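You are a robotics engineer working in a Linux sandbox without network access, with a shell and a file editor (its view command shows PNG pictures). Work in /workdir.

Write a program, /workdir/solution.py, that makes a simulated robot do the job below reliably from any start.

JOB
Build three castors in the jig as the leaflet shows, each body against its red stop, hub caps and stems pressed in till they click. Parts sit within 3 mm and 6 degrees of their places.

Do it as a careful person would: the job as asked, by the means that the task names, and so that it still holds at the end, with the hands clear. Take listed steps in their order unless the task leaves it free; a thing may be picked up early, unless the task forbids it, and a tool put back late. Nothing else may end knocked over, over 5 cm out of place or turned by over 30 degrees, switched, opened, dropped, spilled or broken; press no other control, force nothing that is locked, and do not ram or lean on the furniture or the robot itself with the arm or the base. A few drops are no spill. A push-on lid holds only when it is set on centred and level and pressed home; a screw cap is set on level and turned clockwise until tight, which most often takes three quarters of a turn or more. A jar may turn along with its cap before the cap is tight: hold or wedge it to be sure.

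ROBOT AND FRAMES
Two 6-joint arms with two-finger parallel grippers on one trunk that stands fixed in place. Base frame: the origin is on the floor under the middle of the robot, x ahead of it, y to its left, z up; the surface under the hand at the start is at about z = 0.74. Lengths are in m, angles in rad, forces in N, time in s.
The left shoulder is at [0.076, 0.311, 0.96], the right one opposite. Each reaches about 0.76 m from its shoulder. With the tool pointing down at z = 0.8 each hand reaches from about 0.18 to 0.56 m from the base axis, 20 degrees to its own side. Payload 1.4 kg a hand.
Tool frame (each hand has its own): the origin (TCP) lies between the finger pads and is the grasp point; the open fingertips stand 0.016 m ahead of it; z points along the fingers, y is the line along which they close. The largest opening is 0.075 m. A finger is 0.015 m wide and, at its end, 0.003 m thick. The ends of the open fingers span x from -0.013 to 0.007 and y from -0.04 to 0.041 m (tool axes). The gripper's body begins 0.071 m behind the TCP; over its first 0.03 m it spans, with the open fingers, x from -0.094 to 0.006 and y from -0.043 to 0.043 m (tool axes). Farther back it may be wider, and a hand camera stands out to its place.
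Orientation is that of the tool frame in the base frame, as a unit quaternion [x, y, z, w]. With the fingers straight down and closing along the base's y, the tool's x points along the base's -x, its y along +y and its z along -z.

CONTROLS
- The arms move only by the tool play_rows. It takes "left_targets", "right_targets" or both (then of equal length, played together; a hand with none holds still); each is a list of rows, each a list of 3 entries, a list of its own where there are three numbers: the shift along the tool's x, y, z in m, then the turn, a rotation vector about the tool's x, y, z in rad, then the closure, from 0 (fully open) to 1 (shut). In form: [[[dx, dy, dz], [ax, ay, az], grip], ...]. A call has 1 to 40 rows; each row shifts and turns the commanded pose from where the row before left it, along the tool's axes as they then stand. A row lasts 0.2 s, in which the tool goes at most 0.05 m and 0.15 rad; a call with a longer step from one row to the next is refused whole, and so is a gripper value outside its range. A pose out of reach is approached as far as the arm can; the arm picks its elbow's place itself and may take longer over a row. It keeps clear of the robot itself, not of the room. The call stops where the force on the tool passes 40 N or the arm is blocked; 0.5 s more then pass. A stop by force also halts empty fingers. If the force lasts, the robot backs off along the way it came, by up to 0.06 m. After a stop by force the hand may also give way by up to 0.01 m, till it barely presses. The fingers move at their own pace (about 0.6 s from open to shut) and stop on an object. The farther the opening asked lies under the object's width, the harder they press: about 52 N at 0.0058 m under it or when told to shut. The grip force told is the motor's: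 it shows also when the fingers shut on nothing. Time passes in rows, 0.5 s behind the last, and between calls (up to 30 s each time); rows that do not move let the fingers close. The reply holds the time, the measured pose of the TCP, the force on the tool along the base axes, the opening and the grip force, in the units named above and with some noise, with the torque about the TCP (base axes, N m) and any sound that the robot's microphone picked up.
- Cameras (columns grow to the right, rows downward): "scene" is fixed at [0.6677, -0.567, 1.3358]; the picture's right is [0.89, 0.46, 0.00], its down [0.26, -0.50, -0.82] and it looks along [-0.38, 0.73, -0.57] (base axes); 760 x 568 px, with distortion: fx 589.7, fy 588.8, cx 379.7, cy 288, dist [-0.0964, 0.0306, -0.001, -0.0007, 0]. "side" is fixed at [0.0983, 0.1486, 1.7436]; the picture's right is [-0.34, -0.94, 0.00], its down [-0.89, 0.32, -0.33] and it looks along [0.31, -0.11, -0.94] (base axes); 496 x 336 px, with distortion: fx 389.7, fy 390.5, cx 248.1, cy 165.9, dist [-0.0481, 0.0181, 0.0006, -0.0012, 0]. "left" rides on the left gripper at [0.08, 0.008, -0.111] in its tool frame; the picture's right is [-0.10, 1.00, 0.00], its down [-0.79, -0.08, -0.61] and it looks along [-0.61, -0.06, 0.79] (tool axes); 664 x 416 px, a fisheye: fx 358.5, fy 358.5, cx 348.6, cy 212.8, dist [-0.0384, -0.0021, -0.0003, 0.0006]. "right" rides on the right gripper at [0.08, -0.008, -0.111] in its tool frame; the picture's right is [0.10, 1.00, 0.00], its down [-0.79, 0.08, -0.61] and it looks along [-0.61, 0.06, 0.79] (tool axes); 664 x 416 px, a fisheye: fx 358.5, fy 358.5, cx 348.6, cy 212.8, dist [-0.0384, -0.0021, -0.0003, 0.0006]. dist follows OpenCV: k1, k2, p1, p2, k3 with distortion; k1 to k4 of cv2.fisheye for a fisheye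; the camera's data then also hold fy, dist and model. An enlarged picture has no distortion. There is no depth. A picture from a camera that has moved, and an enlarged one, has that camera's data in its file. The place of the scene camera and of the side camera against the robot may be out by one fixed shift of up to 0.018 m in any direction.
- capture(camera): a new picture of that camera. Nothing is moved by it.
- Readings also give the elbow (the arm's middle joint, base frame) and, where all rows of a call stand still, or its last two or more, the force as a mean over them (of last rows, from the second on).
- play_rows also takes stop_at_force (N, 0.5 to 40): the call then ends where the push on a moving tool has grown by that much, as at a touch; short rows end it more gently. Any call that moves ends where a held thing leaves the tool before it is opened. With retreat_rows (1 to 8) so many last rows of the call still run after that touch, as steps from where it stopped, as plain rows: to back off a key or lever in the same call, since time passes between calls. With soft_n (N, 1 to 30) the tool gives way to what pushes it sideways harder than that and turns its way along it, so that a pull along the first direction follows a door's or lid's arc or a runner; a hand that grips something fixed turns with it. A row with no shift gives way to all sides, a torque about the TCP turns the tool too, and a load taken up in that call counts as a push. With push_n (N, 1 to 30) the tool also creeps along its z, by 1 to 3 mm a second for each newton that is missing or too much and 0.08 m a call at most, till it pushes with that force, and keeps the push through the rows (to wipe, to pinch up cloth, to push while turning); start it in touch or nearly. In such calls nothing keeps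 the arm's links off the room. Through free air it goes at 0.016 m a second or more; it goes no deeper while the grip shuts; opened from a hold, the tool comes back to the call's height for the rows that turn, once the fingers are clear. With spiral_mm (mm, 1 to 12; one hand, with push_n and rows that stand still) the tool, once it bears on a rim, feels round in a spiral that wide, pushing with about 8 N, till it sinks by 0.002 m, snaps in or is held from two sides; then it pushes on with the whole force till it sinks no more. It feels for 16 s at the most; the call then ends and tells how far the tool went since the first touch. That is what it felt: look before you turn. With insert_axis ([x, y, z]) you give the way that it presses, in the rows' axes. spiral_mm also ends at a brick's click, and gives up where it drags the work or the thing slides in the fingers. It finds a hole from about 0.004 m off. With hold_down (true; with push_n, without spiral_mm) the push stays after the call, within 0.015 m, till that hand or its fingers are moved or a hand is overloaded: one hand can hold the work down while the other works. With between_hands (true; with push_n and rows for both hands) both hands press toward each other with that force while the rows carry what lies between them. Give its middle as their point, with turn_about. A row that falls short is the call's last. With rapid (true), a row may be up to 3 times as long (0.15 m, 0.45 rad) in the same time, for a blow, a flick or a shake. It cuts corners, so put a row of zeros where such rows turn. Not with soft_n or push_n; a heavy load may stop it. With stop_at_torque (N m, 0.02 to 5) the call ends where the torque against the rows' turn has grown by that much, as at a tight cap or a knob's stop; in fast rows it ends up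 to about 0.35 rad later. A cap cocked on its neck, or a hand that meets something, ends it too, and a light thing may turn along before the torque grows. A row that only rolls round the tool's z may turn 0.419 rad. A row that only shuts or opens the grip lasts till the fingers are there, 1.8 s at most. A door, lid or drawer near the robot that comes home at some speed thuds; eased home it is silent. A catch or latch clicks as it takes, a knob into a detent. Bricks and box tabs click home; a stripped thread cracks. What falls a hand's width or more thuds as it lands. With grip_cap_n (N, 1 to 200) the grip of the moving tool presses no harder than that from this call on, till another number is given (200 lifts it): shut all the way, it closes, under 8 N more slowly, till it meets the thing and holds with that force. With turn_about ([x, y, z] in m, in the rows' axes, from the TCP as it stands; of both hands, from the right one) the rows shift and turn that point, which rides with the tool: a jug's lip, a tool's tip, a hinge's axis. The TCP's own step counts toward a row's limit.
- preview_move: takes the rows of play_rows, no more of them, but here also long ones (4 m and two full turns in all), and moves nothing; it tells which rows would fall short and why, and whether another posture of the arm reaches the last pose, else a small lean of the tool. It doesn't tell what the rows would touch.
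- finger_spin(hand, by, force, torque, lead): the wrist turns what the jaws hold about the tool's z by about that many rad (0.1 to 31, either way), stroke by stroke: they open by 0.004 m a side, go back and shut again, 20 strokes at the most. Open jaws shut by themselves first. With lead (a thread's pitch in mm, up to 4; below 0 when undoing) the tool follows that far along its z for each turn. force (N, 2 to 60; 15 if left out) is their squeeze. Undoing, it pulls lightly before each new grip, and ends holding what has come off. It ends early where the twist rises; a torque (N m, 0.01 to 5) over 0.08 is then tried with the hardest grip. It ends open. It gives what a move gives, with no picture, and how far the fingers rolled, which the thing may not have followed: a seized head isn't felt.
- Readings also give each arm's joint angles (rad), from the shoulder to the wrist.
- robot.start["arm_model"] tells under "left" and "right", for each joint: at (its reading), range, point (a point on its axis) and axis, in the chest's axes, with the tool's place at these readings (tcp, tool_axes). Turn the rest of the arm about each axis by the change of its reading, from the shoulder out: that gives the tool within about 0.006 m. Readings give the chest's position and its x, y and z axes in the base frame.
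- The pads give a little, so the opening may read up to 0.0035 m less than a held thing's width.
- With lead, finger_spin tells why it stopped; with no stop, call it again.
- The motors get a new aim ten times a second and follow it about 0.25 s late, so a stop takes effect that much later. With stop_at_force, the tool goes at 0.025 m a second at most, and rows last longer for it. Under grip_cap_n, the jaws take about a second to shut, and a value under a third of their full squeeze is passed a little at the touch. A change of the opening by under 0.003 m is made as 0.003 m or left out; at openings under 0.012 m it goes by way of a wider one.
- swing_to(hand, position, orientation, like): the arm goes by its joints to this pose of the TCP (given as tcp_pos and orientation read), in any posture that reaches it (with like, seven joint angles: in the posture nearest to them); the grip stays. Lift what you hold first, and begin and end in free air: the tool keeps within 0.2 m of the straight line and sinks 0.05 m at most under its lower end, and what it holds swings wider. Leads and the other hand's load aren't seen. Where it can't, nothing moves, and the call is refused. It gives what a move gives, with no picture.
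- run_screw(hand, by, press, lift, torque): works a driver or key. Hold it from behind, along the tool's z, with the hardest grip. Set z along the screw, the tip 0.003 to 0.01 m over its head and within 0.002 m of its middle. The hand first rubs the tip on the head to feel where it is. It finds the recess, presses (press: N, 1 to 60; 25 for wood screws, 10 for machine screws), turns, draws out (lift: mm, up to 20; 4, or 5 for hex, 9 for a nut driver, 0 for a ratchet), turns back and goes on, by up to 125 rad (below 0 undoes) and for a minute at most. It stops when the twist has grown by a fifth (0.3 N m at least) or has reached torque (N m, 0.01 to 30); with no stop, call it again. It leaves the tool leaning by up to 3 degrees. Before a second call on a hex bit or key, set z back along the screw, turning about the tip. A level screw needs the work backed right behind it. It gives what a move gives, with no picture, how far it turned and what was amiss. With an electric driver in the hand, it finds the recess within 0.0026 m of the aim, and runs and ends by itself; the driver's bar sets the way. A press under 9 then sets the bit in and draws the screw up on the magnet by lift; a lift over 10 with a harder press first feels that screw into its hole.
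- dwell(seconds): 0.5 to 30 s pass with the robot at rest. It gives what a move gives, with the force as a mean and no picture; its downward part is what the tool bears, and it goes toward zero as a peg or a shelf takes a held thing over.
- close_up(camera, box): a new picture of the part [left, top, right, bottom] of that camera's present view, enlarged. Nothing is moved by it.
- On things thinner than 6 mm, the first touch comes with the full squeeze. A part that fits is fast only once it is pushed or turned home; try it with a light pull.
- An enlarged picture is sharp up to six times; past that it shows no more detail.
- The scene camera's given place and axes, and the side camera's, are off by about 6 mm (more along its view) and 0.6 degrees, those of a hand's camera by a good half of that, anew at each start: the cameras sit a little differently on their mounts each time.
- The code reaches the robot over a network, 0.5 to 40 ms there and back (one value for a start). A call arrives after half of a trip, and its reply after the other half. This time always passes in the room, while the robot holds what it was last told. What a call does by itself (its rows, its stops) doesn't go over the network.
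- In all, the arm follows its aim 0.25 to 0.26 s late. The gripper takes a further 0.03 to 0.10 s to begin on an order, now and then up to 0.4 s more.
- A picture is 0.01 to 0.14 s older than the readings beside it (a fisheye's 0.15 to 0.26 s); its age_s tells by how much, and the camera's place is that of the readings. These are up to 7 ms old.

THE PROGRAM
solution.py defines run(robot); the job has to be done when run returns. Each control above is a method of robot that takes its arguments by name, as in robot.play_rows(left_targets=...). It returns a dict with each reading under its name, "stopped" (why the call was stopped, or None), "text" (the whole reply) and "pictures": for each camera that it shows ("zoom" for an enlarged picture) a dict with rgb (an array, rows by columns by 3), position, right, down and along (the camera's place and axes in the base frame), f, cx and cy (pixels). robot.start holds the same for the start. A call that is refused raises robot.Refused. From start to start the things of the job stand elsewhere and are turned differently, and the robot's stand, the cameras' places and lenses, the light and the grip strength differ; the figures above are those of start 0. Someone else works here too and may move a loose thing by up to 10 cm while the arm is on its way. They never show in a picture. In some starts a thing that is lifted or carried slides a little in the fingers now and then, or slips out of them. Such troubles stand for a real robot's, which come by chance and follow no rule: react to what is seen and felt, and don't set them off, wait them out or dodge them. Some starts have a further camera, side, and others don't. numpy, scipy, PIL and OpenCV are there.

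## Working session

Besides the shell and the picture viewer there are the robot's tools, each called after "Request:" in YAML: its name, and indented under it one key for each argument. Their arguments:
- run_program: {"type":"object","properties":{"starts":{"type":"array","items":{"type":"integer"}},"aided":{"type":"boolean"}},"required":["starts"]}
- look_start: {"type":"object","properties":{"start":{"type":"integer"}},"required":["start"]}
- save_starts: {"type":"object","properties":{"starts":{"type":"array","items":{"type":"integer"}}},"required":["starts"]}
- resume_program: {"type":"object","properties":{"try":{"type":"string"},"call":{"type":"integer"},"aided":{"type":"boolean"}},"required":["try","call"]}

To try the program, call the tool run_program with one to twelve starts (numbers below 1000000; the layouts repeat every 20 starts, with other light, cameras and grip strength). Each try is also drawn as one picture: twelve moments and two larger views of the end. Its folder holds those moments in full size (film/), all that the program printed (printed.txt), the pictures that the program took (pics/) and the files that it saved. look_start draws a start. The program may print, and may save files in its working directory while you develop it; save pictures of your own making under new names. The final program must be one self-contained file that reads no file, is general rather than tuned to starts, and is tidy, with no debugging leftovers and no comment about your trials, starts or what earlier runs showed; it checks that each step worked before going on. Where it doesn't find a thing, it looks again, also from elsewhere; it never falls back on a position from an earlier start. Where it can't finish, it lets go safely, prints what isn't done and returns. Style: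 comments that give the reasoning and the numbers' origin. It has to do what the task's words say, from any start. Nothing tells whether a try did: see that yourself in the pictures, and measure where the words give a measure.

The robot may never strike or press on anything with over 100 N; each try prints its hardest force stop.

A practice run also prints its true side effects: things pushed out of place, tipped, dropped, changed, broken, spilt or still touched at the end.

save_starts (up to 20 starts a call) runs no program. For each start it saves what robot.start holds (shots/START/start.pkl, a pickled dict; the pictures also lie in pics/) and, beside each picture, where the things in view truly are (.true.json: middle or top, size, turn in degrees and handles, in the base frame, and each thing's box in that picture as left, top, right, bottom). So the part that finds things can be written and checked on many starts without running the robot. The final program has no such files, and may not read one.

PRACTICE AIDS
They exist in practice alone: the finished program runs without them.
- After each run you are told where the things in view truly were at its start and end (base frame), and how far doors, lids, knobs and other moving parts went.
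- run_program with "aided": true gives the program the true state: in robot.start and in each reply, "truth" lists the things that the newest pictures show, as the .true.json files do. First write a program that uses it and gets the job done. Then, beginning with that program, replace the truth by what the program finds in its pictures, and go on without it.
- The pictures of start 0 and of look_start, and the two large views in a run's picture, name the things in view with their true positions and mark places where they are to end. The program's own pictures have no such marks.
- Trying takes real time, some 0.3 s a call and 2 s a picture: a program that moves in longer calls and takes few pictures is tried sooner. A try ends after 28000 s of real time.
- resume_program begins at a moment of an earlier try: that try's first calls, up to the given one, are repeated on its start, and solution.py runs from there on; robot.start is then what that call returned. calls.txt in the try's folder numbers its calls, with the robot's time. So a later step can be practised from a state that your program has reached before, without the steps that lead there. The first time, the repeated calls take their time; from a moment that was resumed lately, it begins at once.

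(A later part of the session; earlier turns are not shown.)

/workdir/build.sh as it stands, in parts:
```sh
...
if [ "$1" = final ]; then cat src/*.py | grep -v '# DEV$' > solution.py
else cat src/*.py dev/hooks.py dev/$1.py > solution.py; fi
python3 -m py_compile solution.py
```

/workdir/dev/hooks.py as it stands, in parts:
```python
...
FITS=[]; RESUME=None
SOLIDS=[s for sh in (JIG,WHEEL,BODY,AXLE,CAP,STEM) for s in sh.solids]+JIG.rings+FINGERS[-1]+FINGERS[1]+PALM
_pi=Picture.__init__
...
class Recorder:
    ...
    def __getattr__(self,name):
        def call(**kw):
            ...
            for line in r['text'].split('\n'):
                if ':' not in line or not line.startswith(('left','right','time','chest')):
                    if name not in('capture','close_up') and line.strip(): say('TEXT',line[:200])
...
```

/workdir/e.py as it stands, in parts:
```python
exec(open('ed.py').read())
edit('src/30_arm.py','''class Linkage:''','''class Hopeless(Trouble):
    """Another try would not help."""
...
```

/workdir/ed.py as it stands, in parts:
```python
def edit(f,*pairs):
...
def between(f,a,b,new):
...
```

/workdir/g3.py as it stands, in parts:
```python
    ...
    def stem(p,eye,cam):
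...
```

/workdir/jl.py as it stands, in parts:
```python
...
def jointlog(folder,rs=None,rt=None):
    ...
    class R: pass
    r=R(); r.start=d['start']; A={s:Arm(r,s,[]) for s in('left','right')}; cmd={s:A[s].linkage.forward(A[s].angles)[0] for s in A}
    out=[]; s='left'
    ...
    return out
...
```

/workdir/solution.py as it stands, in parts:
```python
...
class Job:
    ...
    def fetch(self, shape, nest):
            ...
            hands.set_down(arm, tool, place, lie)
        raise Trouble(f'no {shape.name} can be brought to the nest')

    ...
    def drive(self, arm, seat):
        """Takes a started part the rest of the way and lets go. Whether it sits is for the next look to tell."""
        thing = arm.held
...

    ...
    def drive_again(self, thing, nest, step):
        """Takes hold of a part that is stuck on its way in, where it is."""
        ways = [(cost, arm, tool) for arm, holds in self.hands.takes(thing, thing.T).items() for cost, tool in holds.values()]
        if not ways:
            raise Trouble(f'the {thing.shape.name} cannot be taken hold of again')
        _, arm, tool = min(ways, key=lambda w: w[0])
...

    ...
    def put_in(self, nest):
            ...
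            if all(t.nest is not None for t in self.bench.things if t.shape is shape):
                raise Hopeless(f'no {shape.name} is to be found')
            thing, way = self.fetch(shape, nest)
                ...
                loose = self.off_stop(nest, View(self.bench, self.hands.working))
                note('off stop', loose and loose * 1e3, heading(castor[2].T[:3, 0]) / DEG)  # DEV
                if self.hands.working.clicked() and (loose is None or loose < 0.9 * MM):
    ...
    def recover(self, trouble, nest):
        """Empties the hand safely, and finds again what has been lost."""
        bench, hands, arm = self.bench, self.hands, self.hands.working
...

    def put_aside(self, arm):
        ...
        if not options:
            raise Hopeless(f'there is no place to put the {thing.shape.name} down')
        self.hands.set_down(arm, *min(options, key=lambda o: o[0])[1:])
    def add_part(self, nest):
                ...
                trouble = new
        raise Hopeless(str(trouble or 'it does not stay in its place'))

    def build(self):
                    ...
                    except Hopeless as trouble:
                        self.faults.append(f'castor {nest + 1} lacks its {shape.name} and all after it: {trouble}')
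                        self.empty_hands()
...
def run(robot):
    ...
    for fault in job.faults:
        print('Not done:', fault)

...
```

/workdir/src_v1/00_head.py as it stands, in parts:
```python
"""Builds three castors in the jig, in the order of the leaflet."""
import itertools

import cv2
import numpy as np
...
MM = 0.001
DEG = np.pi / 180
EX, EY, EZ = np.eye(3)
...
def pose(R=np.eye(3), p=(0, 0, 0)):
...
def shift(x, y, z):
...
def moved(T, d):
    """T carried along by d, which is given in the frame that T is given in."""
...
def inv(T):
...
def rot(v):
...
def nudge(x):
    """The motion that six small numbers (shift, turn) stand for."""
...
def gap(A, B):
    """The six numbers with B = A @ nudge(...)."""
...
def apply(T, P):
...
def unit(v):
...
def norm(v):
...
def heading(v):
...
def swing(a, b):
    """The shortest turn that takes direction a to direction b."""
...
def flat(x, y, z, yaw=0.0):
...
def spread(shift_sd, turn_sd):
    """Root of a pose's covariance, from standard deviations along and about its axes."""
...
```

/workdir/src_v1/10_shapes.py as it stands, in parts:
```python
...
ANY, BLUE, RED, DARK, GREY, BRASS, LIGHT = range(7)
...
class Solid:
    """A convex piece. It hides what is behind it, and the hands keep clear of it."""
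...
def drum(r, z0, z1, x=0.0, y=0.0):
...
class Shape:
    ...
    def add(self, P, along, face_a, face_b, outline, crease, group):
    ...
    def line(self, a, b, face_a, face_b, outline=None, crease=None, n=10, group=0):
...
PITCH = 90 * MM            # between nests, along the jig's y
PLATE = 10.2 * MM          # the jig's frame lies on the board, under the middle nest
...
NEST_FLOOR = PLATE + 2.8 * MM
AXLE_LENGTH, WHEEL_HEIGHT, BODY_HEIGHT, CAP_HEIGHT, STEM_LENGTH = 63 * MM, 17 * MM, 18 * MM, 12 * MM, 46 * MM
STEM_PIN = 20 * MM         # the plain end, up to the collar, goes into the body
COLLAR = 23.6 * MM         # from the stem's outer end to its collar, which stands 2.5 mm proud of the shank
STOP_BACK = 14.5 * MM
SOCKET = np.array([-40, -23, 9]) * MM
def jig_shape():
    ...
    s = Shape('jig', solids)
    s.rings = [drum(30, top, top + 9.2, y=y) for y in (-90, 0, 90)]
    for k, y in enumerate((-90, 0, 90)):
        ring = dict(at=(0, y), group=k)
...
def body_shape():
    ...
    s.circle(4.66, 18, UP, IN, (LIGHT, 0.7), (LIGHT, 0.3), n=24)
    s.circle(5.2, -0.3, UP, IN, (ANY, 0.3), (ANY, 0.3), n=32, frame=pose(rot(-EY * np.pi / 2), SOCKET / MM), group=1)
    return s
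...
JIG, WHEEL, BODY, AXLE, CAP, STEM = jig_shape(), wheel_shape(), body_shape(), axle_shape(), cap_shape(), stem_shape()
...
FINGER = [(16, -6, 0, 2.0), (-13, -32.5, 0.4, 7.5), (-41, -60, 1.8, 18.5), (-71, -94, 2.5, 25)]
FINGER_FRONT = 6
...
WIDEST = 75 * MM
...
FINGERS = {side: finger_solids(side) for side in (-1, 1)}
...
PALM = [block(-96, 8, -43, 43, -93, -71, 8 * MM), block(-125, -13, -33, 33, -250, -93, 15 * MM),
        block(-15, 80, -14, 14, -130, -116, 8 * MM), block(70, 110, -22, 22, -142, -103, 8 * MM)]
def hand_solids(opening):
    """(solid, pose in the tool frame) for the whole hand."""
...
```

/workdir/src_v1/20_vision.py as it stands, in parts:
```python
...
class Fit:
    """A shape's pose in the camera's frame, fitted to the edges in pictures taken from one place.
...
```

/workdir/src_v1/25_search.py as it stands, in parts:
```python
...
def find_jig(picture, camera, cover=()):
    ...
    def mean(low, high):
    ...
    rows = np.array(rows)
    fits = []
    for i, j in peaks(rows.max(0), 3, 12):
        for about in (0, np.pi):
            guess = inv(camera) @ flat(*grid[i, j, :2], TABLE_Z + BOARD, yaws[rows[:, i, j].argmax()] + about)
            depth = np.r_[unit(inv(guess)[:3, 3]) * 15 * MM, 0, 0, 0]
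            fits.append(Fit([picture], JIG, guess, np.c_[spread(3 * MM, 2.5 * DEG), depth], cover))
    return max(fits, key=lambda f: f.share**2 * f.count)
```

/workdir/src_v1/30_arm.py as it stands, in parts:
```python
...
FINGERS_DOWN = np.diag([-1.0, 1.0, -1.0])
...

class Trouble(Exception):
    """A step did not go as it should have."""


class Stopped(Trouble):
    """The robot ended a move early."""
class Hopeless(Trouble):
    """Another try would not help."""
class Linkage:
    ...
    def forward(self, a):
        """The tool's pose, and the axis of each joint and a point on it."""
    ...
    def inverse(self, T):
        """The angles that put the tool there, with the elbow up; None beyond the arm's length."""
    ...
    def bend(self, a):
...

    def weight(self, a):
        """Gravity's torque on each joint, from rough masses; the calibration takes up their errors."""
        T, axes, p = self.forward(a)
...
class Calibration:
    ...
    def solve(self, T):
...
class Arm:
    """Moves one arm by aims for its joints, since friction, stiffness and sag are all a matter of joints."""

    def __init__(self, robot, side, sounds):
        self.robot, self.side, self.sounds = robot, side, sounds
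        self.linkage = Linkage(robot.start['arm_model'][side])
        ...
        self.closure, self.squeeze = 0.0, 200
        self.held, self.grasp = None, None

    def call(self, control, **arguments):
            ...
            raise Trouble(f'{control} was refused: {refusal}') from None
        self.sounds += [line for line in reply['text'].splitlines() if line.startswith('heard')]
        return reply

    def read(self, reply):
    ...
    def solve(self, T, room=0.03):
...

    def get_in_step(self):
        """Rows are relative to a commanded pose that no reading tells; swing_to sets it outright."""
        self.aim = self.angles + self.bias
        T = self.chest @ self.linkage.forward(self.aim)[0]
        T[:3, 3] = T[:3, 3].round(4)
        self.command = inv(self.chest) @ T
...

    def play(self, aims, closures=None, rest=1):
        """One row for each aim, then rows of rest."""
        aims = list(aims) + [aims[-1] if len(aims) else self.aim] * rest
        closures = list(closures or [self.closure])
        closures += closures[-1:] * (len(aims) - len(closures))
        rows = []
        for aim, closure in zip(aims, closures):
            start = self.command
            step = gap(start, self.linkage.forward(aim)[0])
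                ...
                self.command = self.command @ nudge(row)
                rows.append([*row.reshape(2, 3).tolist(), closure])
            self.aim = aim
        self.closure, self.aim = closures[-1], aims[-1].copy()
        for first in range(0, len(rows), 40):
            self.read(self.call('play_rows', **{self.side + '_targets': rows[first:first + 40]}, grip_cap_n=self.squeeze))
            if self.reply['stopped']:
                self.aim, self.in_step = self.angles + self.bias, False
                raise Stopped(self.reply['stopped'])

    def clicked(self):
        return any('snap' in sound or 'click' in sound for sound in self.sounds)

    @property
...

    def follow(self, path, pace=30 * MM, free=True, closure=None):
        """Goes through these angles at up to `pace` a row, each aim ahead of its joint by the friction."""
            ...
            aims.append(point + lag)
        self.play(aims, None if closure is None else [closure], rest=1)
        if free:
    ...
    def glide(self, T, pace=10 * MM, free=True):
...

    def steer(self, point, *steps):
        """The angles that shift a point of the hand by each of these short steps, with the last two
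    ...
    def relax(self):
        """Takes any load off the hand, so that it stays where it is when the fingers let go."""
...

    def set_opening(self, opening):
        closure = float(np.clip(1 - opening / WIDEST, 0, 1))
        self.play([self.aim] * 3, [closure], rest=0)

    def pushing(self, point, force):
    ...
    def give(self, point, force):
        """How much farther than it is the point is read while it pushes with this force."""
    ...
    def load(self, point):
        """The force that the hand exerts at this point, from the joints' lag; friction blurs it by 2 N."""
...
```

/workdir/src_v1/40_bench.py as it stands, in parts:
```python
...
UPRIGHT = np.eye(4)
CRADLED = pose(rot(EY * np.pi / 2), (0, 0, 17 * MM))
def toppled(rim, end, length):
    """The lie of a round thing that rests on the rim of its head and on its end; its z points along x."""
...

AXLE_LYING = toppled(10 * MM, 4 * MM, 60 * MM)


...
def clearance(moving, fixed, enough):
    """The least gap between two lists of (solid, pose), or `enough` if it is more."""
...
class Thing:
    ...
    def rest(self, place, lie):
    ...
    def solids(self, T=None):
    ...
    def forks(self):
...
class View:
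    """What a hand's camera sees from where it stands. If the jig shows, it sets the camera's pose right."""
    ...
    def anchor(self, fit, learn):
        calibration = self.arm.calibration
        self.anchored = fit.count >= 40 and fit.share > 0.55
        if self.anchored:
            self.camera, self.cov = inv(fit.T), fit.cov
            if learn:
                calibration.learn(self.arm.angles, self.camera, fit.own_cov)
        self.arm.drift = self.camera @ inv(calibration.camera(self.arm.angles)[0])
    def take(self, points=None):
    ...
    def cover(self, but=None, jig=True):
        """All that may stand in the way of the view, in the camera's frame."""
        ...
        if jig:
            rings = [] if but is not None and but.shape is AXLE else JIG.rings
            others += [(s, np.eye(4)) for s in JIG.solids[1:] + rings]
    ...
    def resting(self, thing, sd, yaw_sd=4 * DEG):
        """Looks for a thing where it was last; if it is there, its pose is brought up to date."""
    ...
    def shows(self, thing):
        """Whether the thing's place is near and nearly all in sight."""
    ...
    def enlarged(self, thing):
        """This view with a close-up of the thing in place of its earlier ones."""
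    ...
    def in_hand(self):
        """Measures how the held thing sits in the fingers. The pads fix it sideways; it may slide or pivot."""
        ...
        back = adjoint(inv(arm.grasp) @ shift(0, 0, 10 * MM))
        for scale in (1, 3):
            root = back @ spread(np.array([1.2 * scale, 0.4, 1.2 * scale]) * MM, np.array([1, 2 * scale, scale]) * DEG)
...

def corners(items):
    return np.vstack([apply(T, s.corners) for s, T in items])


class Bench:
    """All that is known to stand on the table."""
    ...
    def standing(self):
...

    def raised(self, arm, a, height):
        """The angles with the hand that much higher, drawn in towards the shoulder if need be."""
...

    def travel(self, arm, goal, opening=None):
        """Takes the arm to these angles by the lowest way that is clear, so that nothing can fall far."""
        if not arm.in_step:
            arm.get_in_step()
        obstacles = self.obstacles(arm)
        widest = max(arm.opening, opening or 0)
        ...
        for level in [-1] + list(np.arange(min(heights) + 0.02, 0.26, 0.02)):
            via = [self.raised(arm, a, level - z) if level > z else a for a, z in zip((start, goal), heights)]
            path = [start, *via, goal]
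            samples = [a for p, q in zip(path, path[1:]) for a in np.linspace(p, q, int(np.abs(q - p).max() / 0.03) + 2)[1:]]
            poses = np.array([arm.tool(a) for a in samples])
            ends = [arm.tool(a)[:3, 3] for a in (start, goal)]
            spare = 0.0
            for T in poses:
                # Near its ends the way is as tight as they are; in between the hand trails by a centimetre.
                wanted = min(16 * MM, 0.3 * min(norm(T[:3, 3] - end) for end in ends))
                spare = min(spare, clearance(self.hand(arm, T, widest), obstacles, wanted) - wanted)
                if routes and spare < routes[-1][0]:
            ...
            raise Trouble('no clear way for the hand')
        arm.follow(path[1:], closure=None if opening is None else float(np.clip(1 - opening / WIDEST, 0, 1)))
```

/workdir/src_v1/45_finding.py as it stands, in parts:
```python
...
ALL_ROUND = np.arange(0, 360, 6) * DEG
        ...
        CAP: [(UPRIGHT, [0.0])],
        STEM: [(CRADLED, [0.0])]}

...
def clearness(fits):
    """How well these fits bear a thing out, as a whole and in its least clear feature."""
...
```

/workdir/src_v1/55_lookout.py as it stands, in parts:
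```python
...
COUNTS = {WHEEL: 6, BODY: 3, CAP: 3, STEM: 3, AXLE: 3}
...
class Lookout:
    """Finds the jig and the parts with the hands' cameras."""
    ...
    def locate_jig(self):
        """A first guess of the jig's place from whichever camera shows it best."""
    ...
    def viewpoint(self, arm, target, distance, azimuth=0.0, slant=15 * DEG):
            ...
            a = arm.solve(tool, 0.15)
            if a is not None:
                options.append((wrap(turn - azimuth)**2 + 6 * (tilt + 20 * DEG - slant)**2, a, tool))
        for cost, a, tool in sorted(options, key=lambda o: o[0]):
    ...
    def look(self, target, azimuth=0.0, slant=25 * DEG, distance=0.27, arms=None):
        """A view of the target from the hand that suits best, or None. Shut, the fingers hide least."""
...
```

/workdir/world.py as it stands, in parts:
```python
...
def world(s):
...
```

View /workdir/tmp/ov.png

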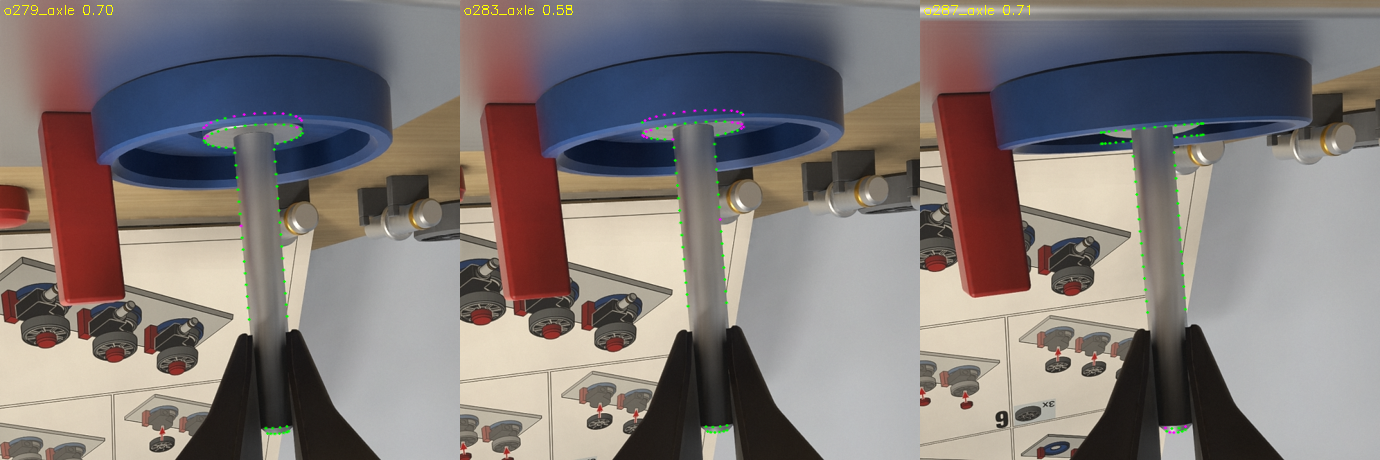

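```bash
cd /workdir && python3 - <<'E'
from ed import *
edit('src/00_head.py','import itertools\n','import itertools\nfrom collections import Counter, namedtuple\n')
edit('src/10_shapes.py',
"""    s.rings = [drum(30, top, top + 9.2, y=y) for y in (-90, 0, 90)]
""","""    # The nests' rings as full drums, and as walls in short pieces for looking at what stands inside.
    s.rings = [drum(30, top, top + 9.2, y=y) for y in (-90, 0, 90)]
    s.walls = [Solid(MM * np.array([(r * np.cos(t), y + r * np.sin(t), z) for r in (26, 30) for z in (top, top + 9.2)
                                    for t in (a, a + np.pi / 6)])) for a in np.arange(12) * np.pi / 6 for y in (-90, 0, 90)]
""",
"(ANY, 0.3), (ANY, 0.3), n=32, frame=","(ANY, 0.3), (ANY, 0.3), n=72, frame=")
edit('src/30_arm.py',
"""

class Trouble(Exception):""","""# The robot halts a hand that nears the slab under its shoulders. The slab's front and top in the chest's
# frame, and the balls (tool frame, radius) that have to keep off it, were mapped with preview_move.
SLAB_FRONT, SLAB_TOP, PEDESTAL = 0.16, -0.12, 0.05
BULK = np.array([(80, 0, -111, 32), (0, 0, 16, 42), *[(x, y, -71, 38) for x in (8, -96) for y in (-43, 43)]]) * MM


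class Trouble(Exception):""",
"""    def weight(self, a):
        \"\"\"Gravity""","""    def off_body(self, a):
        \"\"\"How far the hand is from where the robot would halt it.\"\"\"
        P = apply(self.forward(a)[0], BULK[:, :3])
        slab = np.linalg.norm(np.maximum(P[:, ::2] - [SLAB_FRONT, SLAB_TOP], 0), axis=1)
        pedestal = np.linalg.norm(P[:, :2] - self.foot[:2], axis=1) - PEDESTAL
        return (np.minimum(slab, pedestal) - BULK[:, 3]).min()

    def weight(self, a):
        \"\"\"Gravity""",
"self.held, self.grasp = None, None","self.held, self.grip, self.grasp = None, None, None    # the part, the grip on it, its pose in the tool's frame",
"""            if self.reply['stopped']:
                self.aim, self.in_step = self.angles + self.bias, False
                raise Stopped(self.reply['stopped'])

    def clicked(self):
        return any('snap' in sound or 'click' in sound for sound in self.sounds)
""","""            # A row that falls short is no stop, but it leaves the commanded pose unknown all the same.
            reason = self.reply['stopped'] or next((key for key in self.reply if 'out of reach' in key), None)
            if reason:
                self.aim, self.in_step = self.angles + self.bias, False
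                raise Stopped(reason)
""",
"def __init__(self, robot, side, sounds):\n        self.robot, self.side, self.sounds = robot, side, sounds",
"def __init__(self, robot, side):\n        self.robot, self.side, self.clicks = robot, side, 0",
"        self.sounds += [line for line in reply['text'].splitlines() if line.startswith('heard')]\n",
"        self.clicks += sum(line.startswith('heard') and ('snap' in line or 'click' in line) for line in reply['text'].splitlines())\n",
"""    def set_opening(self, opening):
        closure = float(np.clip(1 - opening / WIDEST, 0, 1))
        self.play([self.aim] * 3, [closure], rest=0)
""","""    def set_opening(self, opening):
        self.play([self.aim] * 3, opening, rest=0)
""",
'''    def play(self, aims, closures=None, rest=1):
        """One row for each aim, then rows of rest."""
        aims = list(aims) + [aims[-1] if len(aims) else self.aim] * rest
        closures = list(closures or [self.closure])
        closures += closures[-1:] * (len(aims) - len(closures))
        rows = []
        for aim, closure in zip(aims, closures):
''','''    def play(self, aims, opening=None, rest=1):
        """One row for each aim, then rows of rest."""
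        aims = list(aims) + [aims[-1] if len(aims) else self.aim] * rest
        if opening is not None:
            self.closure = float(np.clip(1 - opening / WIDEST, 0, 1))
        rows = []
        for aim in aims:
''',
"rows.append([*row.reshape(2, 3).tolist(), closure])","rows.append([*row.reshape(2, 3).tolist(), self.closure])",
"        self.closure, self.aim = closures[-1], aims[-1].copy()\n","        self.aim = self.aim.copy()\n",
"free=True, closure=None):","free=True, opening=None):",
"self.play(aims, None if closure is None else [closure], rest=1)","self.play(aims, opening)",
'''    def get_in_step(self):
        """Rows are relative to a commanded pose that no reading tells; swing_to sets it outright."""
''','''    def get_in_step(self):
        """Rows are relative to a commanded pose that no reading tells; swing_to sets it outright."""
        if self.in_step:
            return
''',
'''    def steer(self, point''','''    def rise(self, height, pace=8 * MM):
        self.follow(self.line(self.tool(), self.tool(self.raised(self.angles, height))), pace)

    def raised(self, a, height):
        """The angles with the hand that much higher, drawn in towards the shoulder if need be."""
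        T = moved(self.tool(a), EZ * height)
        inward = unit((apply(self.calibration.chest, self.linkage.foot) - T[:3, 3]) * [1, 1, 0])
        for back in np.arange(0, 0.15, 0.01):
            b = self.solve(moved(T, inward * back))
            if b is not None:
                return b
        return a

    def steer(self, point''')
between('src/40_bench.py','    def raised(self, arm, a, height):','    def travel(','')
edit('src/40_bench.py',
"""        if not arm.in_step:
            arm.get_in_step()
""","        arm.get_in_step()\n",
"self.raised(arm, a, level - z)","arm.raised(a, level - z)",
"            poses = np.array([arm.tool(a) for a in samples])\n","",
"            for T in poses:\n","            for a in samples:\n                T = arm.tool(a)\n",
"spare = min(spare, clearance(self.hand(arm, T, widest), obstacles, wanted) - wanted)",
"spare = min(spare, clearance(self.hand(arm, T, widest), obstacles, wanted) - wanted, arm.linkage.off_body(a) - wanted)",
"closure=None if opening is None else float(np.clip(1 - opening / WIDEST, 0, 1)))","opening=opening)",
"fit.share > 0.55","fit.share > 0.36",
"""            if learn:
                calibration""","""            if learn and fit.share > 0.55:
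                calibration""",
"rings = [] if but is not None and but.shape is AXLE else JIG.rings","rings = JIG.walls if but is not None and but.shape is AXLE else JIG.rings",
"AXLE_LYING = toppled(10 * MM, 4 * MM, 60 * MM)","AXLE_LYING = toppled(10 * MM, 4 * MM, 60 * MM)\nSTEM_LYING = toppled(5.4 * MM, 8 * MM, COLLAR)")
between('src/40_bench.py',"        for scale in (1, 3):","\n\ndef corners","""        fits = []
        for scale in (0.35, 1, 3):
            root = back @ spread(np.array([1.2 * scale, 0.4, 1.2 * scale]) * MM, np.array([min(scale, 1), 2 * scale, scale]) * DEG)
            fits.append(Fit(self.pictures, arm.held.shape, tool @ arm.grasp, root, self.cover(arm.held)))
        # A freer fit has to be clearly better, or the estimate would wander where the picture tells little.
        fit = fits[np.argmax([fit.share - 0.03 * k for k, fit in enumerate(fits)])]
        note('held', self, fit, np.array([fit.share for fit in fits]))  # DEV
        if fit:
            arm.grasp = arm.calibration.mount @ fit.T
        return bool(fit)
""")
edit('src/45_finding.py',"STEM: [(CRADLED, [0.0])]}","STEM: [(CRADLED, [0.0]), (STEM_LYING, ALL_ROUND)]}")
edit('src/55_lookout.py',"if a is not None:\n                options.append","if a is not None and arm.linkage.off_body(a) > 15 * MM:\n                options.append")
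edit('dev/hooks.py',"+JIG.rings+FINGERS[-1]+FINGERS[1]+PALM","+JIG.rings+FINGERS[-1]+FINGERS[1]+PALM+JIG.walls",
"if ':' not in line or not line","if ':' not in line or 'out of reach' in line or not line")
edit('ov.py',"+PALM\n","+PALM+JIG.walls\n")
edit('jl.py',"Arm(r,s,[])","Arm(r,s)")
E
cat > src/50_handling.py <<'E'

# ---------------------------------------------------------------- grips

# The tool's pose in a part's frame, the width between the pads, and how little the grip is liked.
class Grip:
    def __init__(self, tool, width, cost):
        self.tool, self.width, self.cost = tool, width * MM, cost


def pinch(tilt, height, beyond=None):
    """The tool's pose with its pads on the z axis, leaning outward (towards x) by tilt degrees.

    The lower corner of the fingertip is `height` mm up, the leading one reaches `beyond` mm past the axis.
    """
    R = rot(-EY * tilt * DEG) @ FINGERS_DOWN
    tips = np.array([(FINGER_FRONT, 0, FINGER[0][0]), (FINGER[0][1], 0, FINGER[0][0])]) @ R.T
    beyond = 6 * np.cos(tilt * DEG) + 4 * abs(np.sin(tilt * DEG)) if beyond is None else beyond
    way = -1 if tilt < 0 else 1
    return pose(R, MM * np.array([way * (beyond - (way * tips[:, 0]).max()), 0, height - tips[:, 2].min()]))


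def lean_cost(tilt):
    """A lean of 15 degrees puts the wrist over the fingertips; more lean reaches farther but sees worse."""
    return ((tilt - 15) / 30)**2


def upright_grips(width, height, tilts):
    return [Grip(pinch(tilt, height), width, lean_cost(tilt)) for tilt in tilts]


def body_grips():
    """By two flat faces of the socket's block, which square it, short of where the body widens.

    The finger's back slopes at 42 degrees, so the less the tool leans, the less of the block it gets."""
    def before(wall, tilt):
        height = max(3, 8 - tilt / 4)
        return pinch(tilt, height, wall - max(3, 0.5 + (BODY_HEIGHT / MM - height) * np.tan((42 - tilt) * DEG)))
    along = [Grip(shift(0, -23 * MM, 0) @ before(-26.1, tilt), 21.8, ((tilt - 26) / 18)**2) for tilt in (4, 11, 18, 25, 32, 39)]
    # Across the block's ends a finger is where the stop would be: these grips only bring a body within reach.
    across = [Grip(flat(-19 * MM, 0, 0, np.pi / 2) @ before(-22.3, tilt), 42, 1) for tilt in (18, 28, 38)]
    return along + across + [Grip(flat(-19 * MM, -29.5 * MM, 0, -np.pi / 2) @ pinch(0, 3), 42, 1)]


def stem_grips():
    """By the outer end, 2.5 mm short of the cradle's fork; less deep for a stem that lies on the board."""
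    return [Grip(pose(rot(-EY * np.pi / 2)) @ pinch(tilt, -depth, 10.5), 11, cost + ((tilt - 30) / 20)**2)
            for tilt in range(8, 46, 6) for depth, cost in ((4 + tilt / 9, 0), (3.8, 1.5))]


# For each part: the room for the open fingers on each side, the squeeze in N, and the grips.
Handling = namedtuple('Handling', 'room squeeze grips')
HANDLING = {
    # Above the lowest 5 mm, which sink into the nest's ring.
    WHEEL: Handling(8 * MM, 30, upright_grips(50, 5, range(0, 50, 8))),
    BODY: Handling(7 * MM, 60, body_grips()),
    CAP: Handling(9 * MM, 200, upright_grips(22, 1.8, range(8, 50, 6))),
    # The steep grips near the tip stand a fallen axle up, those across its middle only carry it.
    AXLE: Handling(12 * MM, 30, upright_grips(8, 34, range(0, 57, 8))
                   + [Grip(pinch(tilt, 40, 4.3), 8, 3) for tilt in (58, 62, -52, -56, -60)]
                   + [Grip(pinch(tilt, 22, 5), 8, 1 + abs(abs(tilt) - 96) / 15) for tilt in (96, -96, 84, -84, 110, -110, 122, -72)]),
    STEM: Handling(9 * MM, 200, stem_grips()),
}
RELEASE_ROOM = 5 * MM
# In the tool's frame: the middle of the pads, and the stem's axis when the fingers' straight edge lies on its shank.
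PADS = EZ * 12 * MM
SHANK = np.array([FINGER_FRONT + 5.5, 0, 11]) * MM
# The least bend of the elbow to take a part and to fit one. Nearly stretched, the arm sags unevenly
# and lands 2 mm off; bent by 0.75 rad and more, it lands within 1 mm.
BEND_TO_TAKE, BEND_TO_FIT = 0.4, 0.7
FROM_ABOVE = EZ * 0.05

# How a part is to be moved: by which arm and grip, and the tool's poses where it takes it and lets it go.
Way = namedtuple('Way', 'cost arm grip take leave')


def cheapest(options):
    return min(options, key=lambda option: option[0], default=None)


def spins(shape, T):
    """The turns about its axis that leave a part the same and the pads upright."""
    if shape is BODY:
        return [0.0]
    if abs(T[2, 2]) > 0.7:
        return np.arange(0, 360, 12) * DEG
    return [0.0] if shape is STEM else [0.0, np.pi]


def overlap(thing, tool):
    """How far the fingertips reach below the thing's top."""
    return corners(thing.solids())[:, 2].max() - corners([(FINGERS[1][0], tool)])[:, 2].min()


class Lost(Trouble):
    """A part is not where it was."""

    def __init__(self, thing):
        super().__init__(f'a {thing.shape.name} is not where it was')
        self.thing = thing


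class Seat:
    """Where a part ends: its pose, the way it goes in and from how far, and its point that must hit."""

    def __init__(self, T, direction, depth, capture, mouth=(0, 0, 0), let_go=0.0, turn=0.0):
        self.T, self.direction, self.depth, self.mouth = T, np.array(direction, float), depth, np.array(mouth, float)
        self.capture, self.let_go = capture, let_go
        self.target = apply(T, self.mouth) - self.direction * depth
        self.turned = T @ flat(0, 0, 0, turn) @ inv(T)
        self.approach = -self.direction * (depth - let_go + 25 * MM)

    def release(self):
        return moved(self.T, -self.direction * self.let_go)

    def seen_in(self, view):
        return self


class Socket(Seat):
    """A stem's seat. It goes with the body, which has half a millimetre of play on its axle and can swing."""

    def __init__(self, body):
        T = body.T @ pose(rot(EY * np.pi / 2), SOCKET + EX * (STEM_PIN - STEM_LENGTH))
        super().__init__(T, T[:3, 2], STEM_PIN, 1.5 * MM, EZ * STEM_LENGTH)
        # A tip that meets the rim slides downward as the wrist gives, so it had better be high than low.
        self.target[2] += 0.5 * MM
        self.body, self.approach = body, self.approach + EZ * 12 * MM

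    def seen_in(self, view):
        view.add(self.target + np.array(list(itertools.product((0, 0.02), (-0.012, 0.012), (-0.01, 0.01)))))
        view.resting(self.body, 0.4 * MM, 1.2 * DEG)
        return Socket(self.body)


class Hands:
    """Takes parts, carries them and puts them down or in."""

    def __init__(self, bench):
        self.bench, self.working = bench, None
        self.failures = Counter()      # by (arm, grip), so that another try goes about it differently

    # -- planning

    @staticmethod
    def hold_cost(arm, tool, opening, bend, obstacles, approach=FROM_ABOVE):
        """How awkward it is for the open hand to stand there, coming that way; None if it cannot."""
        linkage, a = arm.linkage, arm.solve(tool, 0.1)
        if a is None or linkage.bend(a) < bend:
            return None
        before = arm.solve(moved(tool, approach))
        if before is None or min(linkage.off_body(a), linkage.off_body((a + before) / 2), linkage.off_body(before)) < 4 * MM:
            return None
        hand = [(s, tool @ P) for s, P in hand_solids(opening)]
        if clearance(hand, obstacles, 0.6 * MM) < 0.5 * MM:
            return None
        # What lies under the fingertips is known well; with the hand lifted, what stands beside them tells.
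        beside = clearance([(s, moved(T, EZ * 8 * MM)) for s, T in hand], obstacles, 8 * MM)
        if beside < 2 * MM:
            return None
        posture = 0.03 / linkage.room(a)**2 + 0.15 / (linkage.bend(a) - bend + 0.25)**2 + 0.15 * a[5]**2 + 0.5 * a[4]**2
        return 2 * (1 - beside / (8 * MM)) + max(0, 1 - linkage.off_body(a) / (15 * MM)) + posture

    def holds(self, arm, thing, T, grips, room, bend, approach=FROM_ABOVE):
        """For each of the grips that the arm can take on the thing at T: the least cost and the tool's pose."""
        obstacles, found = self.bench.obstacles(arm, but=thing, others=False), {}
        for grip in grips:
            tools = [T @ flat(0, 0, 0, spin) @ grip.tool for spin in spins(thing.shape, T)]
            costs = [(self.hold_cost(arm, tool, min(grip.width + 2 * room, WIDEST), bend, obstacles, approach), tool)
                     for tool in tools if tool[2, 2] < -0.3]
            best = cheapest([option for option in costs if option[0] is not None])
            if best is not None:
                found[grip] = (best[0] + grip.cost / 2 + self.failures[arm, grip], best[1])
        return found

    def takes(self, thing, T):
        room, _, grips = HANDLING[thing.shape]
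        return {arm: self.holds(arm, thing, T, grips, room, BEND_TO_TAKE) for arm in self.bench.arms}

    def transfer(self, thing, takes, goal, bend=BEND_TO_TAKE, approach=FROM_ABOVE):
        """The best Way to the goal that starts with one of these takes, or None."""
        return cheapest([Way(cost + start[grip][0] + 0.3 * (arm is not self.working), arm, grip, start[grip][1], tool)
                         for arm, start in takes.items()
                         for grip, (cost, tool) in self.holds(arm, thing, goal, start, RELEASE_ROOM, bend, approach).items()])

    def way_in(self, thing, takes, seat):
        return self.transfer(thing, takes, seat.release(), BEND_TO_FIT, seat.approach)

    # -- moving

    def park(self, arm):
        """Drawn in, at about the height of the start, ahead of its own shoulder."""
        outward = rot(EZ * np.sign(arm.linkage.foot[1]) * 12 * DEG)
        self.bench.travel(arm, arm.linkage.inverse(pose(outward @ FINGERS_DOWN, arm.linkage.foot + outward @ (0.27, 0, 0.02))))

    def use(self, arm):
        if self.working not in (None, arm):
            self.park(self.working)
        self.working = arm

    def hover(self, arm, tool, lift, opening=None):
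        a = arm.solve(moved(tool, lift))
        if a is None:
            a = arm.solve(tool)
            if a is None:
                raise Trouble('out of reach')
            a = arm.raised(a, lift[2])
        self.bench.travel(arm, a, opening)

    def take_hold(self, thing, way):
        """Looks from above, goes down, looks again between the fingers and shuts them."""
        bench, arm, width = self.bench, way.arm, way.grip.width
        room, arm.squeeze, _ = HANDLING[thing.shape]
        planned, over = inv(thing.T) @ way.take, overlap(thing, way.take)
        self.use(arm)
        arm.grip = way.grip
        self.hover(arm, way.take, EZ * (over + 22 * MM), min(width + 2 * room, WIDEST))
        view = View(bench, arm)
        for other in bench.standing():
            # Someone may have moved a neighbour to where the fingers are going.
            if other is not thing and other.nest is None and norm(other.middle() - thing.middle()) < 0.15 and view.shows(other):
                if not view.resting(other, 3 * MM) and not view.enlarged(other).resting(other, 3 * MM):
                    raise Lost(other)
        view.resting(thing, 5 * MM, 8 * DEG)
        if not view.enlarged(thing).resting(thing, 1.5 * MM):
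            raise Lost(thing)
        try:
            above = moved(thing.T @ planned, EZ * (over + 8 * MM))
            arm.follow(arm.line(arm.tool(), above) + arm.line(above, thing.T @ planned), 8 * MM, free=False)
            self.settle_round(arm, thing, planned)
            grasp = inv(arm.tool()) @ thing.T
            arm.set_opening(width + 5 * MM)
            arm.set_opening(0)
            note('shut', arm.opening * 1e3, arm.reply[arm.side + '_finger_force'])  # DEV
            if not self.holding(arm):
                raise Lost(thing)
        except Trouble:
            arm.get_in_step()
            arm.set_opening(width + 2 * room)
            arm.rise(over + 22 * MM)
            raise
        bench.fixtures += thing.forks()
        # Of the part's offset from the planned grip, the shut pads leave what lies in their plane.
        arm.held, arm.grasp = thing, nudge(gap(np.eye(4), grasp @ planned) * [1, 0, 1, 0, 1, 0]) @ inv(planned)

    def settle_round(self, arm, thing, planned):
        """Corrects the open fingers' place until the pads stand beside the part to a millimetre or two."""
        for attempt in range(6):
            if not View(self.bench, arm, corners(thing.solids())).resting(thing, 1.5 * MM, 2 * DEG):
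                raise Lost(thing)
            pads = apply(arm.tool(), PADS)
            miss = apply(thing.T @ planned, PADS) - pads
            note('pick miss', miss * 1e3, gap(arm.tool(), thing.T @ planned)[3:] / DEG)  # DEV
            if (np.abs(miss) < np.array([1.4, 1.4, 1.0]) * MM * (1 + attempt / 3)).all():
                return
            if norm(miss) > 10 * MM:
                break
            arm.follow(arm.steer(pads, miss + EZ * 6 * MM, miss), 3 * MM, free=False)
        raise Trouble(f'the fingers do not get round the {thing.shape.name}')

    def pick(self, thing, way):
        self.take_hold(thing, way)
        way.arm.rise(25 * MM)

    @staticmethod
    def holding(arm):
        """The pads give by up to 3.5 mm."""
        return -4.5 * MM < arm.opening - arm.grip.width < 1.5 * MM

    def look_at_held(self, arm, view):
        if not self.holding(arm):
            raise Trouble(f'the {arm.held.shape.name} has left the fingers')
        view.in_hand()

    @staticmethod
    def bringing(arm, tool, T):
        """The pose near `tool` that puts the held part at T; a round part may be turned any way about its axis."""
        if arm.held.shape is not BODY:
            now = tool[:3, :3] @ arm.grasp[:3, :3]
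            T = pose(swing(now[:, 2], T[:3, 2]) @ now, T[:3, 3])
        return T @ inv(arm.grasp)

    @staticmethod
    def let_go(arm):
        """Opens where the hand stands and goes up until it is clear of the part."""
        thing = arm.held
        arm.relax()
        thing.T, arm.held = arm.tool() @ arm.grasp, None
        arm.set_opening(arm.grip.width + 2 * RELEASE_ROOM)
        if thing.shape is STEM:
            arm.glide(moved(arm.tool(), -thing.T[:3, 2] * [1, 1, 0] * 12 * MM))
        arm.rise(overlap(thing, arm.tool()) + 25 * MM)

    def set_down(self, arm, tool, place, lie):
        thing = arm.held
        self.hover(arm, tool, EZ * 25 * MM)
        view = View(self.bench, arm)
        view.add(corners(thing.solids(arm.tool() @ arm.grasp)))
        self.look_at_held(arm, view)
        tool = self.bringing(arm, tool, place @ lie)
        above = moved(tool, EZ * 10 * MM)
        arm.follow(arm.line(arm.tool(), above) + arm.line(above, moved(tool, -EZ * 2.5 * MM)), 4 * MM, free=False)
        note('set down', (arm.tool()[2, 3] - tool[2, 3]) * 1e3, arm.load(tool[:3, 3]))  # DEV
        self.let_go(arm)
        thing.rest(place, lie)

    # -- fitting

    @staticmethod
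    def surroundings(arm, seat):
        """The held part, and the nest under it."""
        nest = [(JIG.rings[int(round(seat.T[1, 3] / PITCH)) + 1], np.eye(4))]
        return corners(arm.held.solids(arm.tool() @ arm.grasp) + nest)

    @staticmethod
    def depth(arm, seat, force=0.0):
        mouth = apply(arm.tool() @ arm.grasp, seat.mouth)
        return (mouth - arm.give(mouth, force * seat.direction) - seat.target) @ seat.direction

    def line_up(self, arm, seat, tool, aside):
        """Brings the held part to 3 mm before its seat. Returns the seat as last seen, and the miss that is left.

        An approach lands within about 0.8 mm, differently each time; it is repeated until one lands well."""
        def entry():
            T = seat.turned @ seat.T
            return moved(T, seat.target + aside - apply(T, seat.mouth) - seat.direction * 3 * MM)

        def approach(near):
            far = moved(near, -seat.direction * 9 * MM)
            return arm.line(arm.tool(), far) + arm.line(far, near)

        path = approach(self.bringing(arm, tool, entry()))
        for attempt in range(12):
            arm.follow(path, 4 * MM)
            view = View(self.bench, arm, self.surroundings(arm, seat))
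            seat = seat.seen_in(view)
            self.look_at_held(arm, view)
            mouth = apply(arm.tool() @ arm.grasp, seat.mouth)
            ahead = (seat.target - mouth) @ seat.direction
            miss = seat.target + aside - mouth - seat.direction * ahead
            near = self.bringing(arm, arm.tool(), entry())
            askew = norm(gap(arm.tool(), near)[3:])
            note('line up', 'ahead', ahead * 1e3, 'miss', miss * 1e3, 'askew', askew / DEG)  # DEV
            if askew > (1.2 + 0.15 * attempt) * DEG or norm(miss) > 4 * MM:
                path = approach(near)
            elif norm(miss) < seat.capture * (0.45 + 0.04 * attempt) and ahead < 7 * MM:
                return seat, miss
            else:
                way = 0.85 * miss + seat.direction * (ahead - 3 * MM)
                path = arm.steer(mouth, way - seat.direction * 8 * MM, way)
        raise Trouble(f'the {arm.held.shape.name} would not line up')

    def enter(self, arm, seat, tool):
        """Gets the part started. What pictures tell worst is the distance, so further tries go round the aim."""
        across = np.linalg.svd(seat.direction[None])[2][1:]
        along = unit(across @ (seat.target - apply(arm.tool(), arm.calibration.mount[:3, 3])) @ across)
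        for i, j in ((0, 0), (0, 0), (-1, 0), (1, 0), (0, 1), (0, -1), (-2, 0), (2, 0)):
            aside = 0.8 * MM * (i * along + j * np.cross(seat.direction, along))
            seat, miss = self.line_up(arm, seat, tool, aside)
            mouth, trial = apply(arm.tool() @ arm.grasp, seat.mouth), min(7 * MM, seat.depth + 2 * MM)
            arm.follow(arm.steer(mouth, 0.4 * miss + seat.direction * (trial - self.depth(arm, seat))), 1.2 * MM, free=False)
            slack, pushing = arm.aim.copy(), arm.pushing(mouth, seat.direction)
            for force in (0, 1.5, 3):
                if force:
                    arm.play(np.linspace(arm.aim, slack + force * pushing, 4)[1:])
                note('tried', aside * 1e3, force, self.depth(arm, seat, force) * 1e3, arm.load(seat.target))  # DEV
                if self.depth(arm, seat, force) > min(4.5 * MM, seat.depth - 0.3 * MM):
                    return seat
            arm.relax()
            arm.glide(moved(arm.tool(), -seat.direction * 10 * MM), 4 * MM, free=False)
        raise Trouble(f'the {arm.held.shape.name} would not go in')

    def slide_home(self, arm, seat):
        end = moved(seat.release(), seat.direction * (0 if seat.let_go else 1.5 * MM))
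        down, home = (self.bringing(arm, arm.tool(), T) for T in (moved(seat.turned @ end, -seat.direction * 4 * MM), end))
        arm.follow(arm.line(arm.tool(), down) + arm.line(down, home), 4 * MM, free=False)
        note('home', (self.depth(arm, seat) - seat.depth) * 1e3, arm.load(seat.target))  # DEV

    def press(self, arm, seat):
        """Pushes ever harder until there is a click (such fits take 5 to 25 N), and eases off again."""
        arm.relax()
        point, clicks = apply(arm.tool(), PADS), arm.clicks
        stroke = max(seat.depth - self.depth(arm, seat), 0) + 1 * MM
        slack = arm.aim + arm.steer(point, seat.direction * stroke)[0] - arm.angles
        pushing = arm.pushing(point, seat.direction)
        for force in range(3, 34, 3):
            arm.play(np.linspace(arm.aim, slack + force * pushing, 4)[1:])
            note('press', force, arm.load(point), arm.reply[arm.side + '_force'], (apply(arm.tool(), PADS) - point) * 1e3, (self.depth(arm, seat, force) - seat.depth) * 1e3)  # DEV
            if arm.clicks > clicks:
                break
        arm.play(np.linspace(arm.aim, slack, 3 + force // 3)[1:])

    @staticmethod
    def vice(stem, tilt):
        """The tool's pose with one pad behind the red stop and the other's straight edge on the stem's shank."""
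        R = rot(-EZ * np.pi / 2) @ rot(-EY * tilt) @ FINGERS_DOWN
        shank, collar = apply(stem.T, np.outer((16 * MM, COLLAR), EZ))
        return pose(R, np.r_[(collar[0] + STOP_BACK) / 2, shank[1:]] - R @ SHANK)

    def clamp(self, stem, bite):
        """Presses a started stem home with the fingers as a vice, between its collar and the back of the stop.

        The jig lies loose and slides at some 10 N, less than a stem takes; the vice puts no load on it.
        Returns the span at which it shut."""
        bench, ways = self.bench, []
        for arm, tilt in itertools.product(bench.arms, np.arange(4, 17, 3) * DEG):
            cost = self.hold_cost(arm, self.vice(stem, tilt), WIDEST, BEND_TO_TAKE, bench.obstacles(arm, stem, False))
            if cost is not None:
                ways.append((cost + (tilt / (8 * DEG) - 1)**2, arm, tilt))
        if not ways:
            raise Trouble('no hand can press the stem')
        _, arm, tilt = cheapest(ways)
        self.use(arm)
        arm.squeeze = 200
        self.hover(arm, moved(self.vice(stem, tilt), -EY * 2 * MM), EZ * 55 * MM, WIDEST)
        if not View(bench, arm).enlarged(stem).resting(stem, 1.5 * MM, 2 * DEG):
            raise Trouble('the stem is not to be seen')
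        beside = moved(self.vice(stem, tilt), -EY * 2 * MM)
        above = moved(beside, EZ * 45 * MM)
        arm.follow(arm.line(arm.tool(), above) + arm.line(above, beside), 6 * MM, free=False)
        for _ in range(6):
            View(bench, arm, corners(stem.solids() + [(FINGERS[1][0], arm.tool())])).resting(stem, 1.2 * MM, 1.5 * DEG)
            edge = apply(arm.tool(), SHANK)
            miss = apply(self.vice(stem, tilt), SHANK) - edge
            note('vice miss', miss * 1e3, gap(arm.tool(), self.vice(stem, tilt))[3:] / DEG)  # DEV
            if miss[1] < 0.4 * MM and abs(miss[0]) < 4 * MM and abs(miss[2]) < 3 * MM:
                break
            arm.follow(arm.steer(edge, miss + np.array([0, -2.5, 6]) * MM, miss + EY * bite), 2 * MM, free=False)
        arm.set_opening(STOP_BACK - apply(stem.T, EZ * COLLAR)[0] + 4 * MM)
        arm.set_opening(0)
        arm.play([], rest=2)
        span = arm.opening
        note('clamped', span * 1e3, arm.reply[arm.side + '_finger_force'], arm.load(edge), arm.clicks)  # DEV
        # Drawn away from the shank before it opens, the finger cannot swing the body off its stop again.
        arm.follow(arm.steer(edge, -EY * 2.5 * MM), 2 * MM, free=False)
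        arm.set_opening(WIDEST)
        arm.rise(55 * MM, 6 * MM)
        return span
E
cat > src/60_job.py <<'E'

# ---------------------------------------------------------------- the job

# The leaflet's order, and the height at which each part ends over the board.
LEVELS = np.cumsum([NEST_FLOOR, WHEEL_HEIGHT, BODY_HEIGHT, WHEEL_HEIGHT])
AXLE_TIP = PLATE + AXLE_LENGTH
STEPS = [(AXLE, PLATE), (WHEEL, LEVELS[0]), (BODY, LEVELS[1]), (WHEEL, LEVELS[2]), (CAP, LEVELS[3] + 1.2 * MM), (STEM, None)]
IN_SOCKET = CRADLED.copy()      # lies as in its cradle, but has no forks under it
# Where parts may be set down between two grips (mm): the strip before the jig, which both arms reach, and its sides.
STRIP = [(x, y) for y in (-40, -90, 10, 60, -130, 110) for x in (-115, -145)]
SIDES = [(-10, -205), (-50, -205), (40, -205), (-20, 210), (-90, 210)]


class Job:
    def __init__(self, robot):
        self.arms = [Arm(robot, side) for side in ('left', 'right')]
        self.bench = Bench(self.arms)
        self.hands = Hands(self.bench)
        self.lookout = Lookout(robot, self.bench, self.hands)
        self.castors, self.faults = [[], [], []], []
        self.started = None        # a part that was left at the nest and has yet to be seen home
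        self.clicks_before, self.pushes = 0, 0

    def seat(self, nest):
        """The seat for the next part of this castor."""
        castor = self.castors[nest]
        shape, level = STEPS[len(castor)]
        if shape is STEM:
            return Socket(castor[2])
        T = flat(0, (nest - 1) * PITCH, level)
        if shape is AXLE:
            return Seat(T, -EZ, NEST_FLOOR - PLATE, 1.5 * MM)
        # The first wheel is let go with the fingertips just over the ring, and sinks the last 2.5 mm.
        # The body goes down turned 4 degrees away from its stop, lest it land on it.
        seat = Seat(T, -EZ, AXLE_TIP - level, (2 if shape is WHEEL else 1.4) * MM,
                    let_go=2.5 * MM * (len(castor) == 1), turn=-4 * DEG * (shape is BODY))
        seat.target[:2] = apply(castor[0].T, EZ * AXLE_LENGTH)[:2]
        return seat

    def loose(self, shape):
        return [thing for thing in self.bench.things if thing.shape is shape and thing.nest is None]

    def clicked(self):
        return sum(arm.clicks for arm in self.arms) > self.clicks_before

    # -- getting a part within reach

    def places(self, thing, lie):
        """Level frames for the thing on the first few free spots."""
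        others = [item for t in self.bench.standing() if t is not thing for item in t.solids() + t.forks()]
        spots = [np.array([x, y, 0]) * MM for x, y in (SIDES + STRIP if thing.shape is BODY else STRIP + SIDES)]
        free = [spot for spot in spots if clearance([(drum(40, 0, 20), shift(*spot))], others, 0.02) >= 0.02]
        yaws = np.arange(0, 360, 30) if lie is not UPRIGHT else (0, -30, 30, -60, 60) if thing.shape is BODY else (0,)
        middle = corners(thing.solids(lie)).mean(0) * [1, 1, 0]
        return [flat(*spot, yaw * DEG) @ shift(*-middle) for spot in free[:5] for yaw in yaws]

    def detour(self, thing, takes, seat):
        """The cost and first leg (way, place, lie) of the best route by one stop on the board, or else by two."""
        hands, routes = self.hands, []
        ready = STEM_LYING if thing.shape is STEM else UPRIGHT
        stops = [(hands.way_in(thing, hands.takes(thing, place @ ready), seat), place) for place in self.places(thing, ready)]
        stops = [(way.cost, place) for way, place in stops if way is not None]
        for cost, place in stops:
            first = hands.transfer(thing, takes, place @ ready)
            if first is not None:
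                routes.append((first.cost + cost, first, place, ready))
        for place in self.places(thing, thing.lie) if not routes and thing.lie is not CRADLED else []:
            first = hands.transfer(thing, takes, place @ thing.lie)
            onward = hands.takes(thing, place @ thing.lie) if first is not None else {}
            for cost, stop in stops:
                second = hands.transfer(thing, onward, stop @ ready)
                if second is not None:
                    routes.append((first.cost + second.cost + cost, first, place, thing.lie))
        return cheapest(routes)

    def choose(self, shape, nest):
        """The part that is easiest to bring to the nest, and the way. If none has a good one, one is moved first."""
        hands, seat = self.hands, self.seat(nest)
        for _ in range(4):
            loose = [(thing, hands.takes(thing, thing.T)) for thing in self.loose(shape)]
            ways = [(way.cost, thing, way) for thing, takes in loose for way in [hands.way_in(thing, takes, seat)] if way]
            note('ways', shape.name, nest, ' '.join('%s%.1f' % (w.arm.side[0], c) for c, _, w in ways))  # DEV
            direct = cheapest(ways)
            # Costs over 7 come from a joint near its end or a tight squeeze between neighbours.
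            if direct and direct[0] < 7:
                return direct[1:]
            route = cheapest([(*route, thing) for thing, takes in loose for route in [self.detour(thing, takes, seat)] if route])
            if direct and (not route or direct[0] < route[0] + 2):
                return direct[1:]
            if not route:
                break
            _, way, place, lie, thing = route
            note('detour', route[0], way.arm.side, thing.T[:3, 3] * 1e3, place[:3, 3] * 1e3, heading(place[:3, 0]) / DEG, lie is UPRIGHT)  # DEV
            hands.pick(thing, way)
            hands.set_down(way.arm, way.leave, place, lie)
        raise Trouble(f'no {shape.name} can be brought to the nest')

    # -- fitting a part

    def insert(self, shape, nest):
        bench, hands, castor = self.bench, self.hands, self.castors[nest]
        if not self.loose(shape):
            self.lookout.search([shape])
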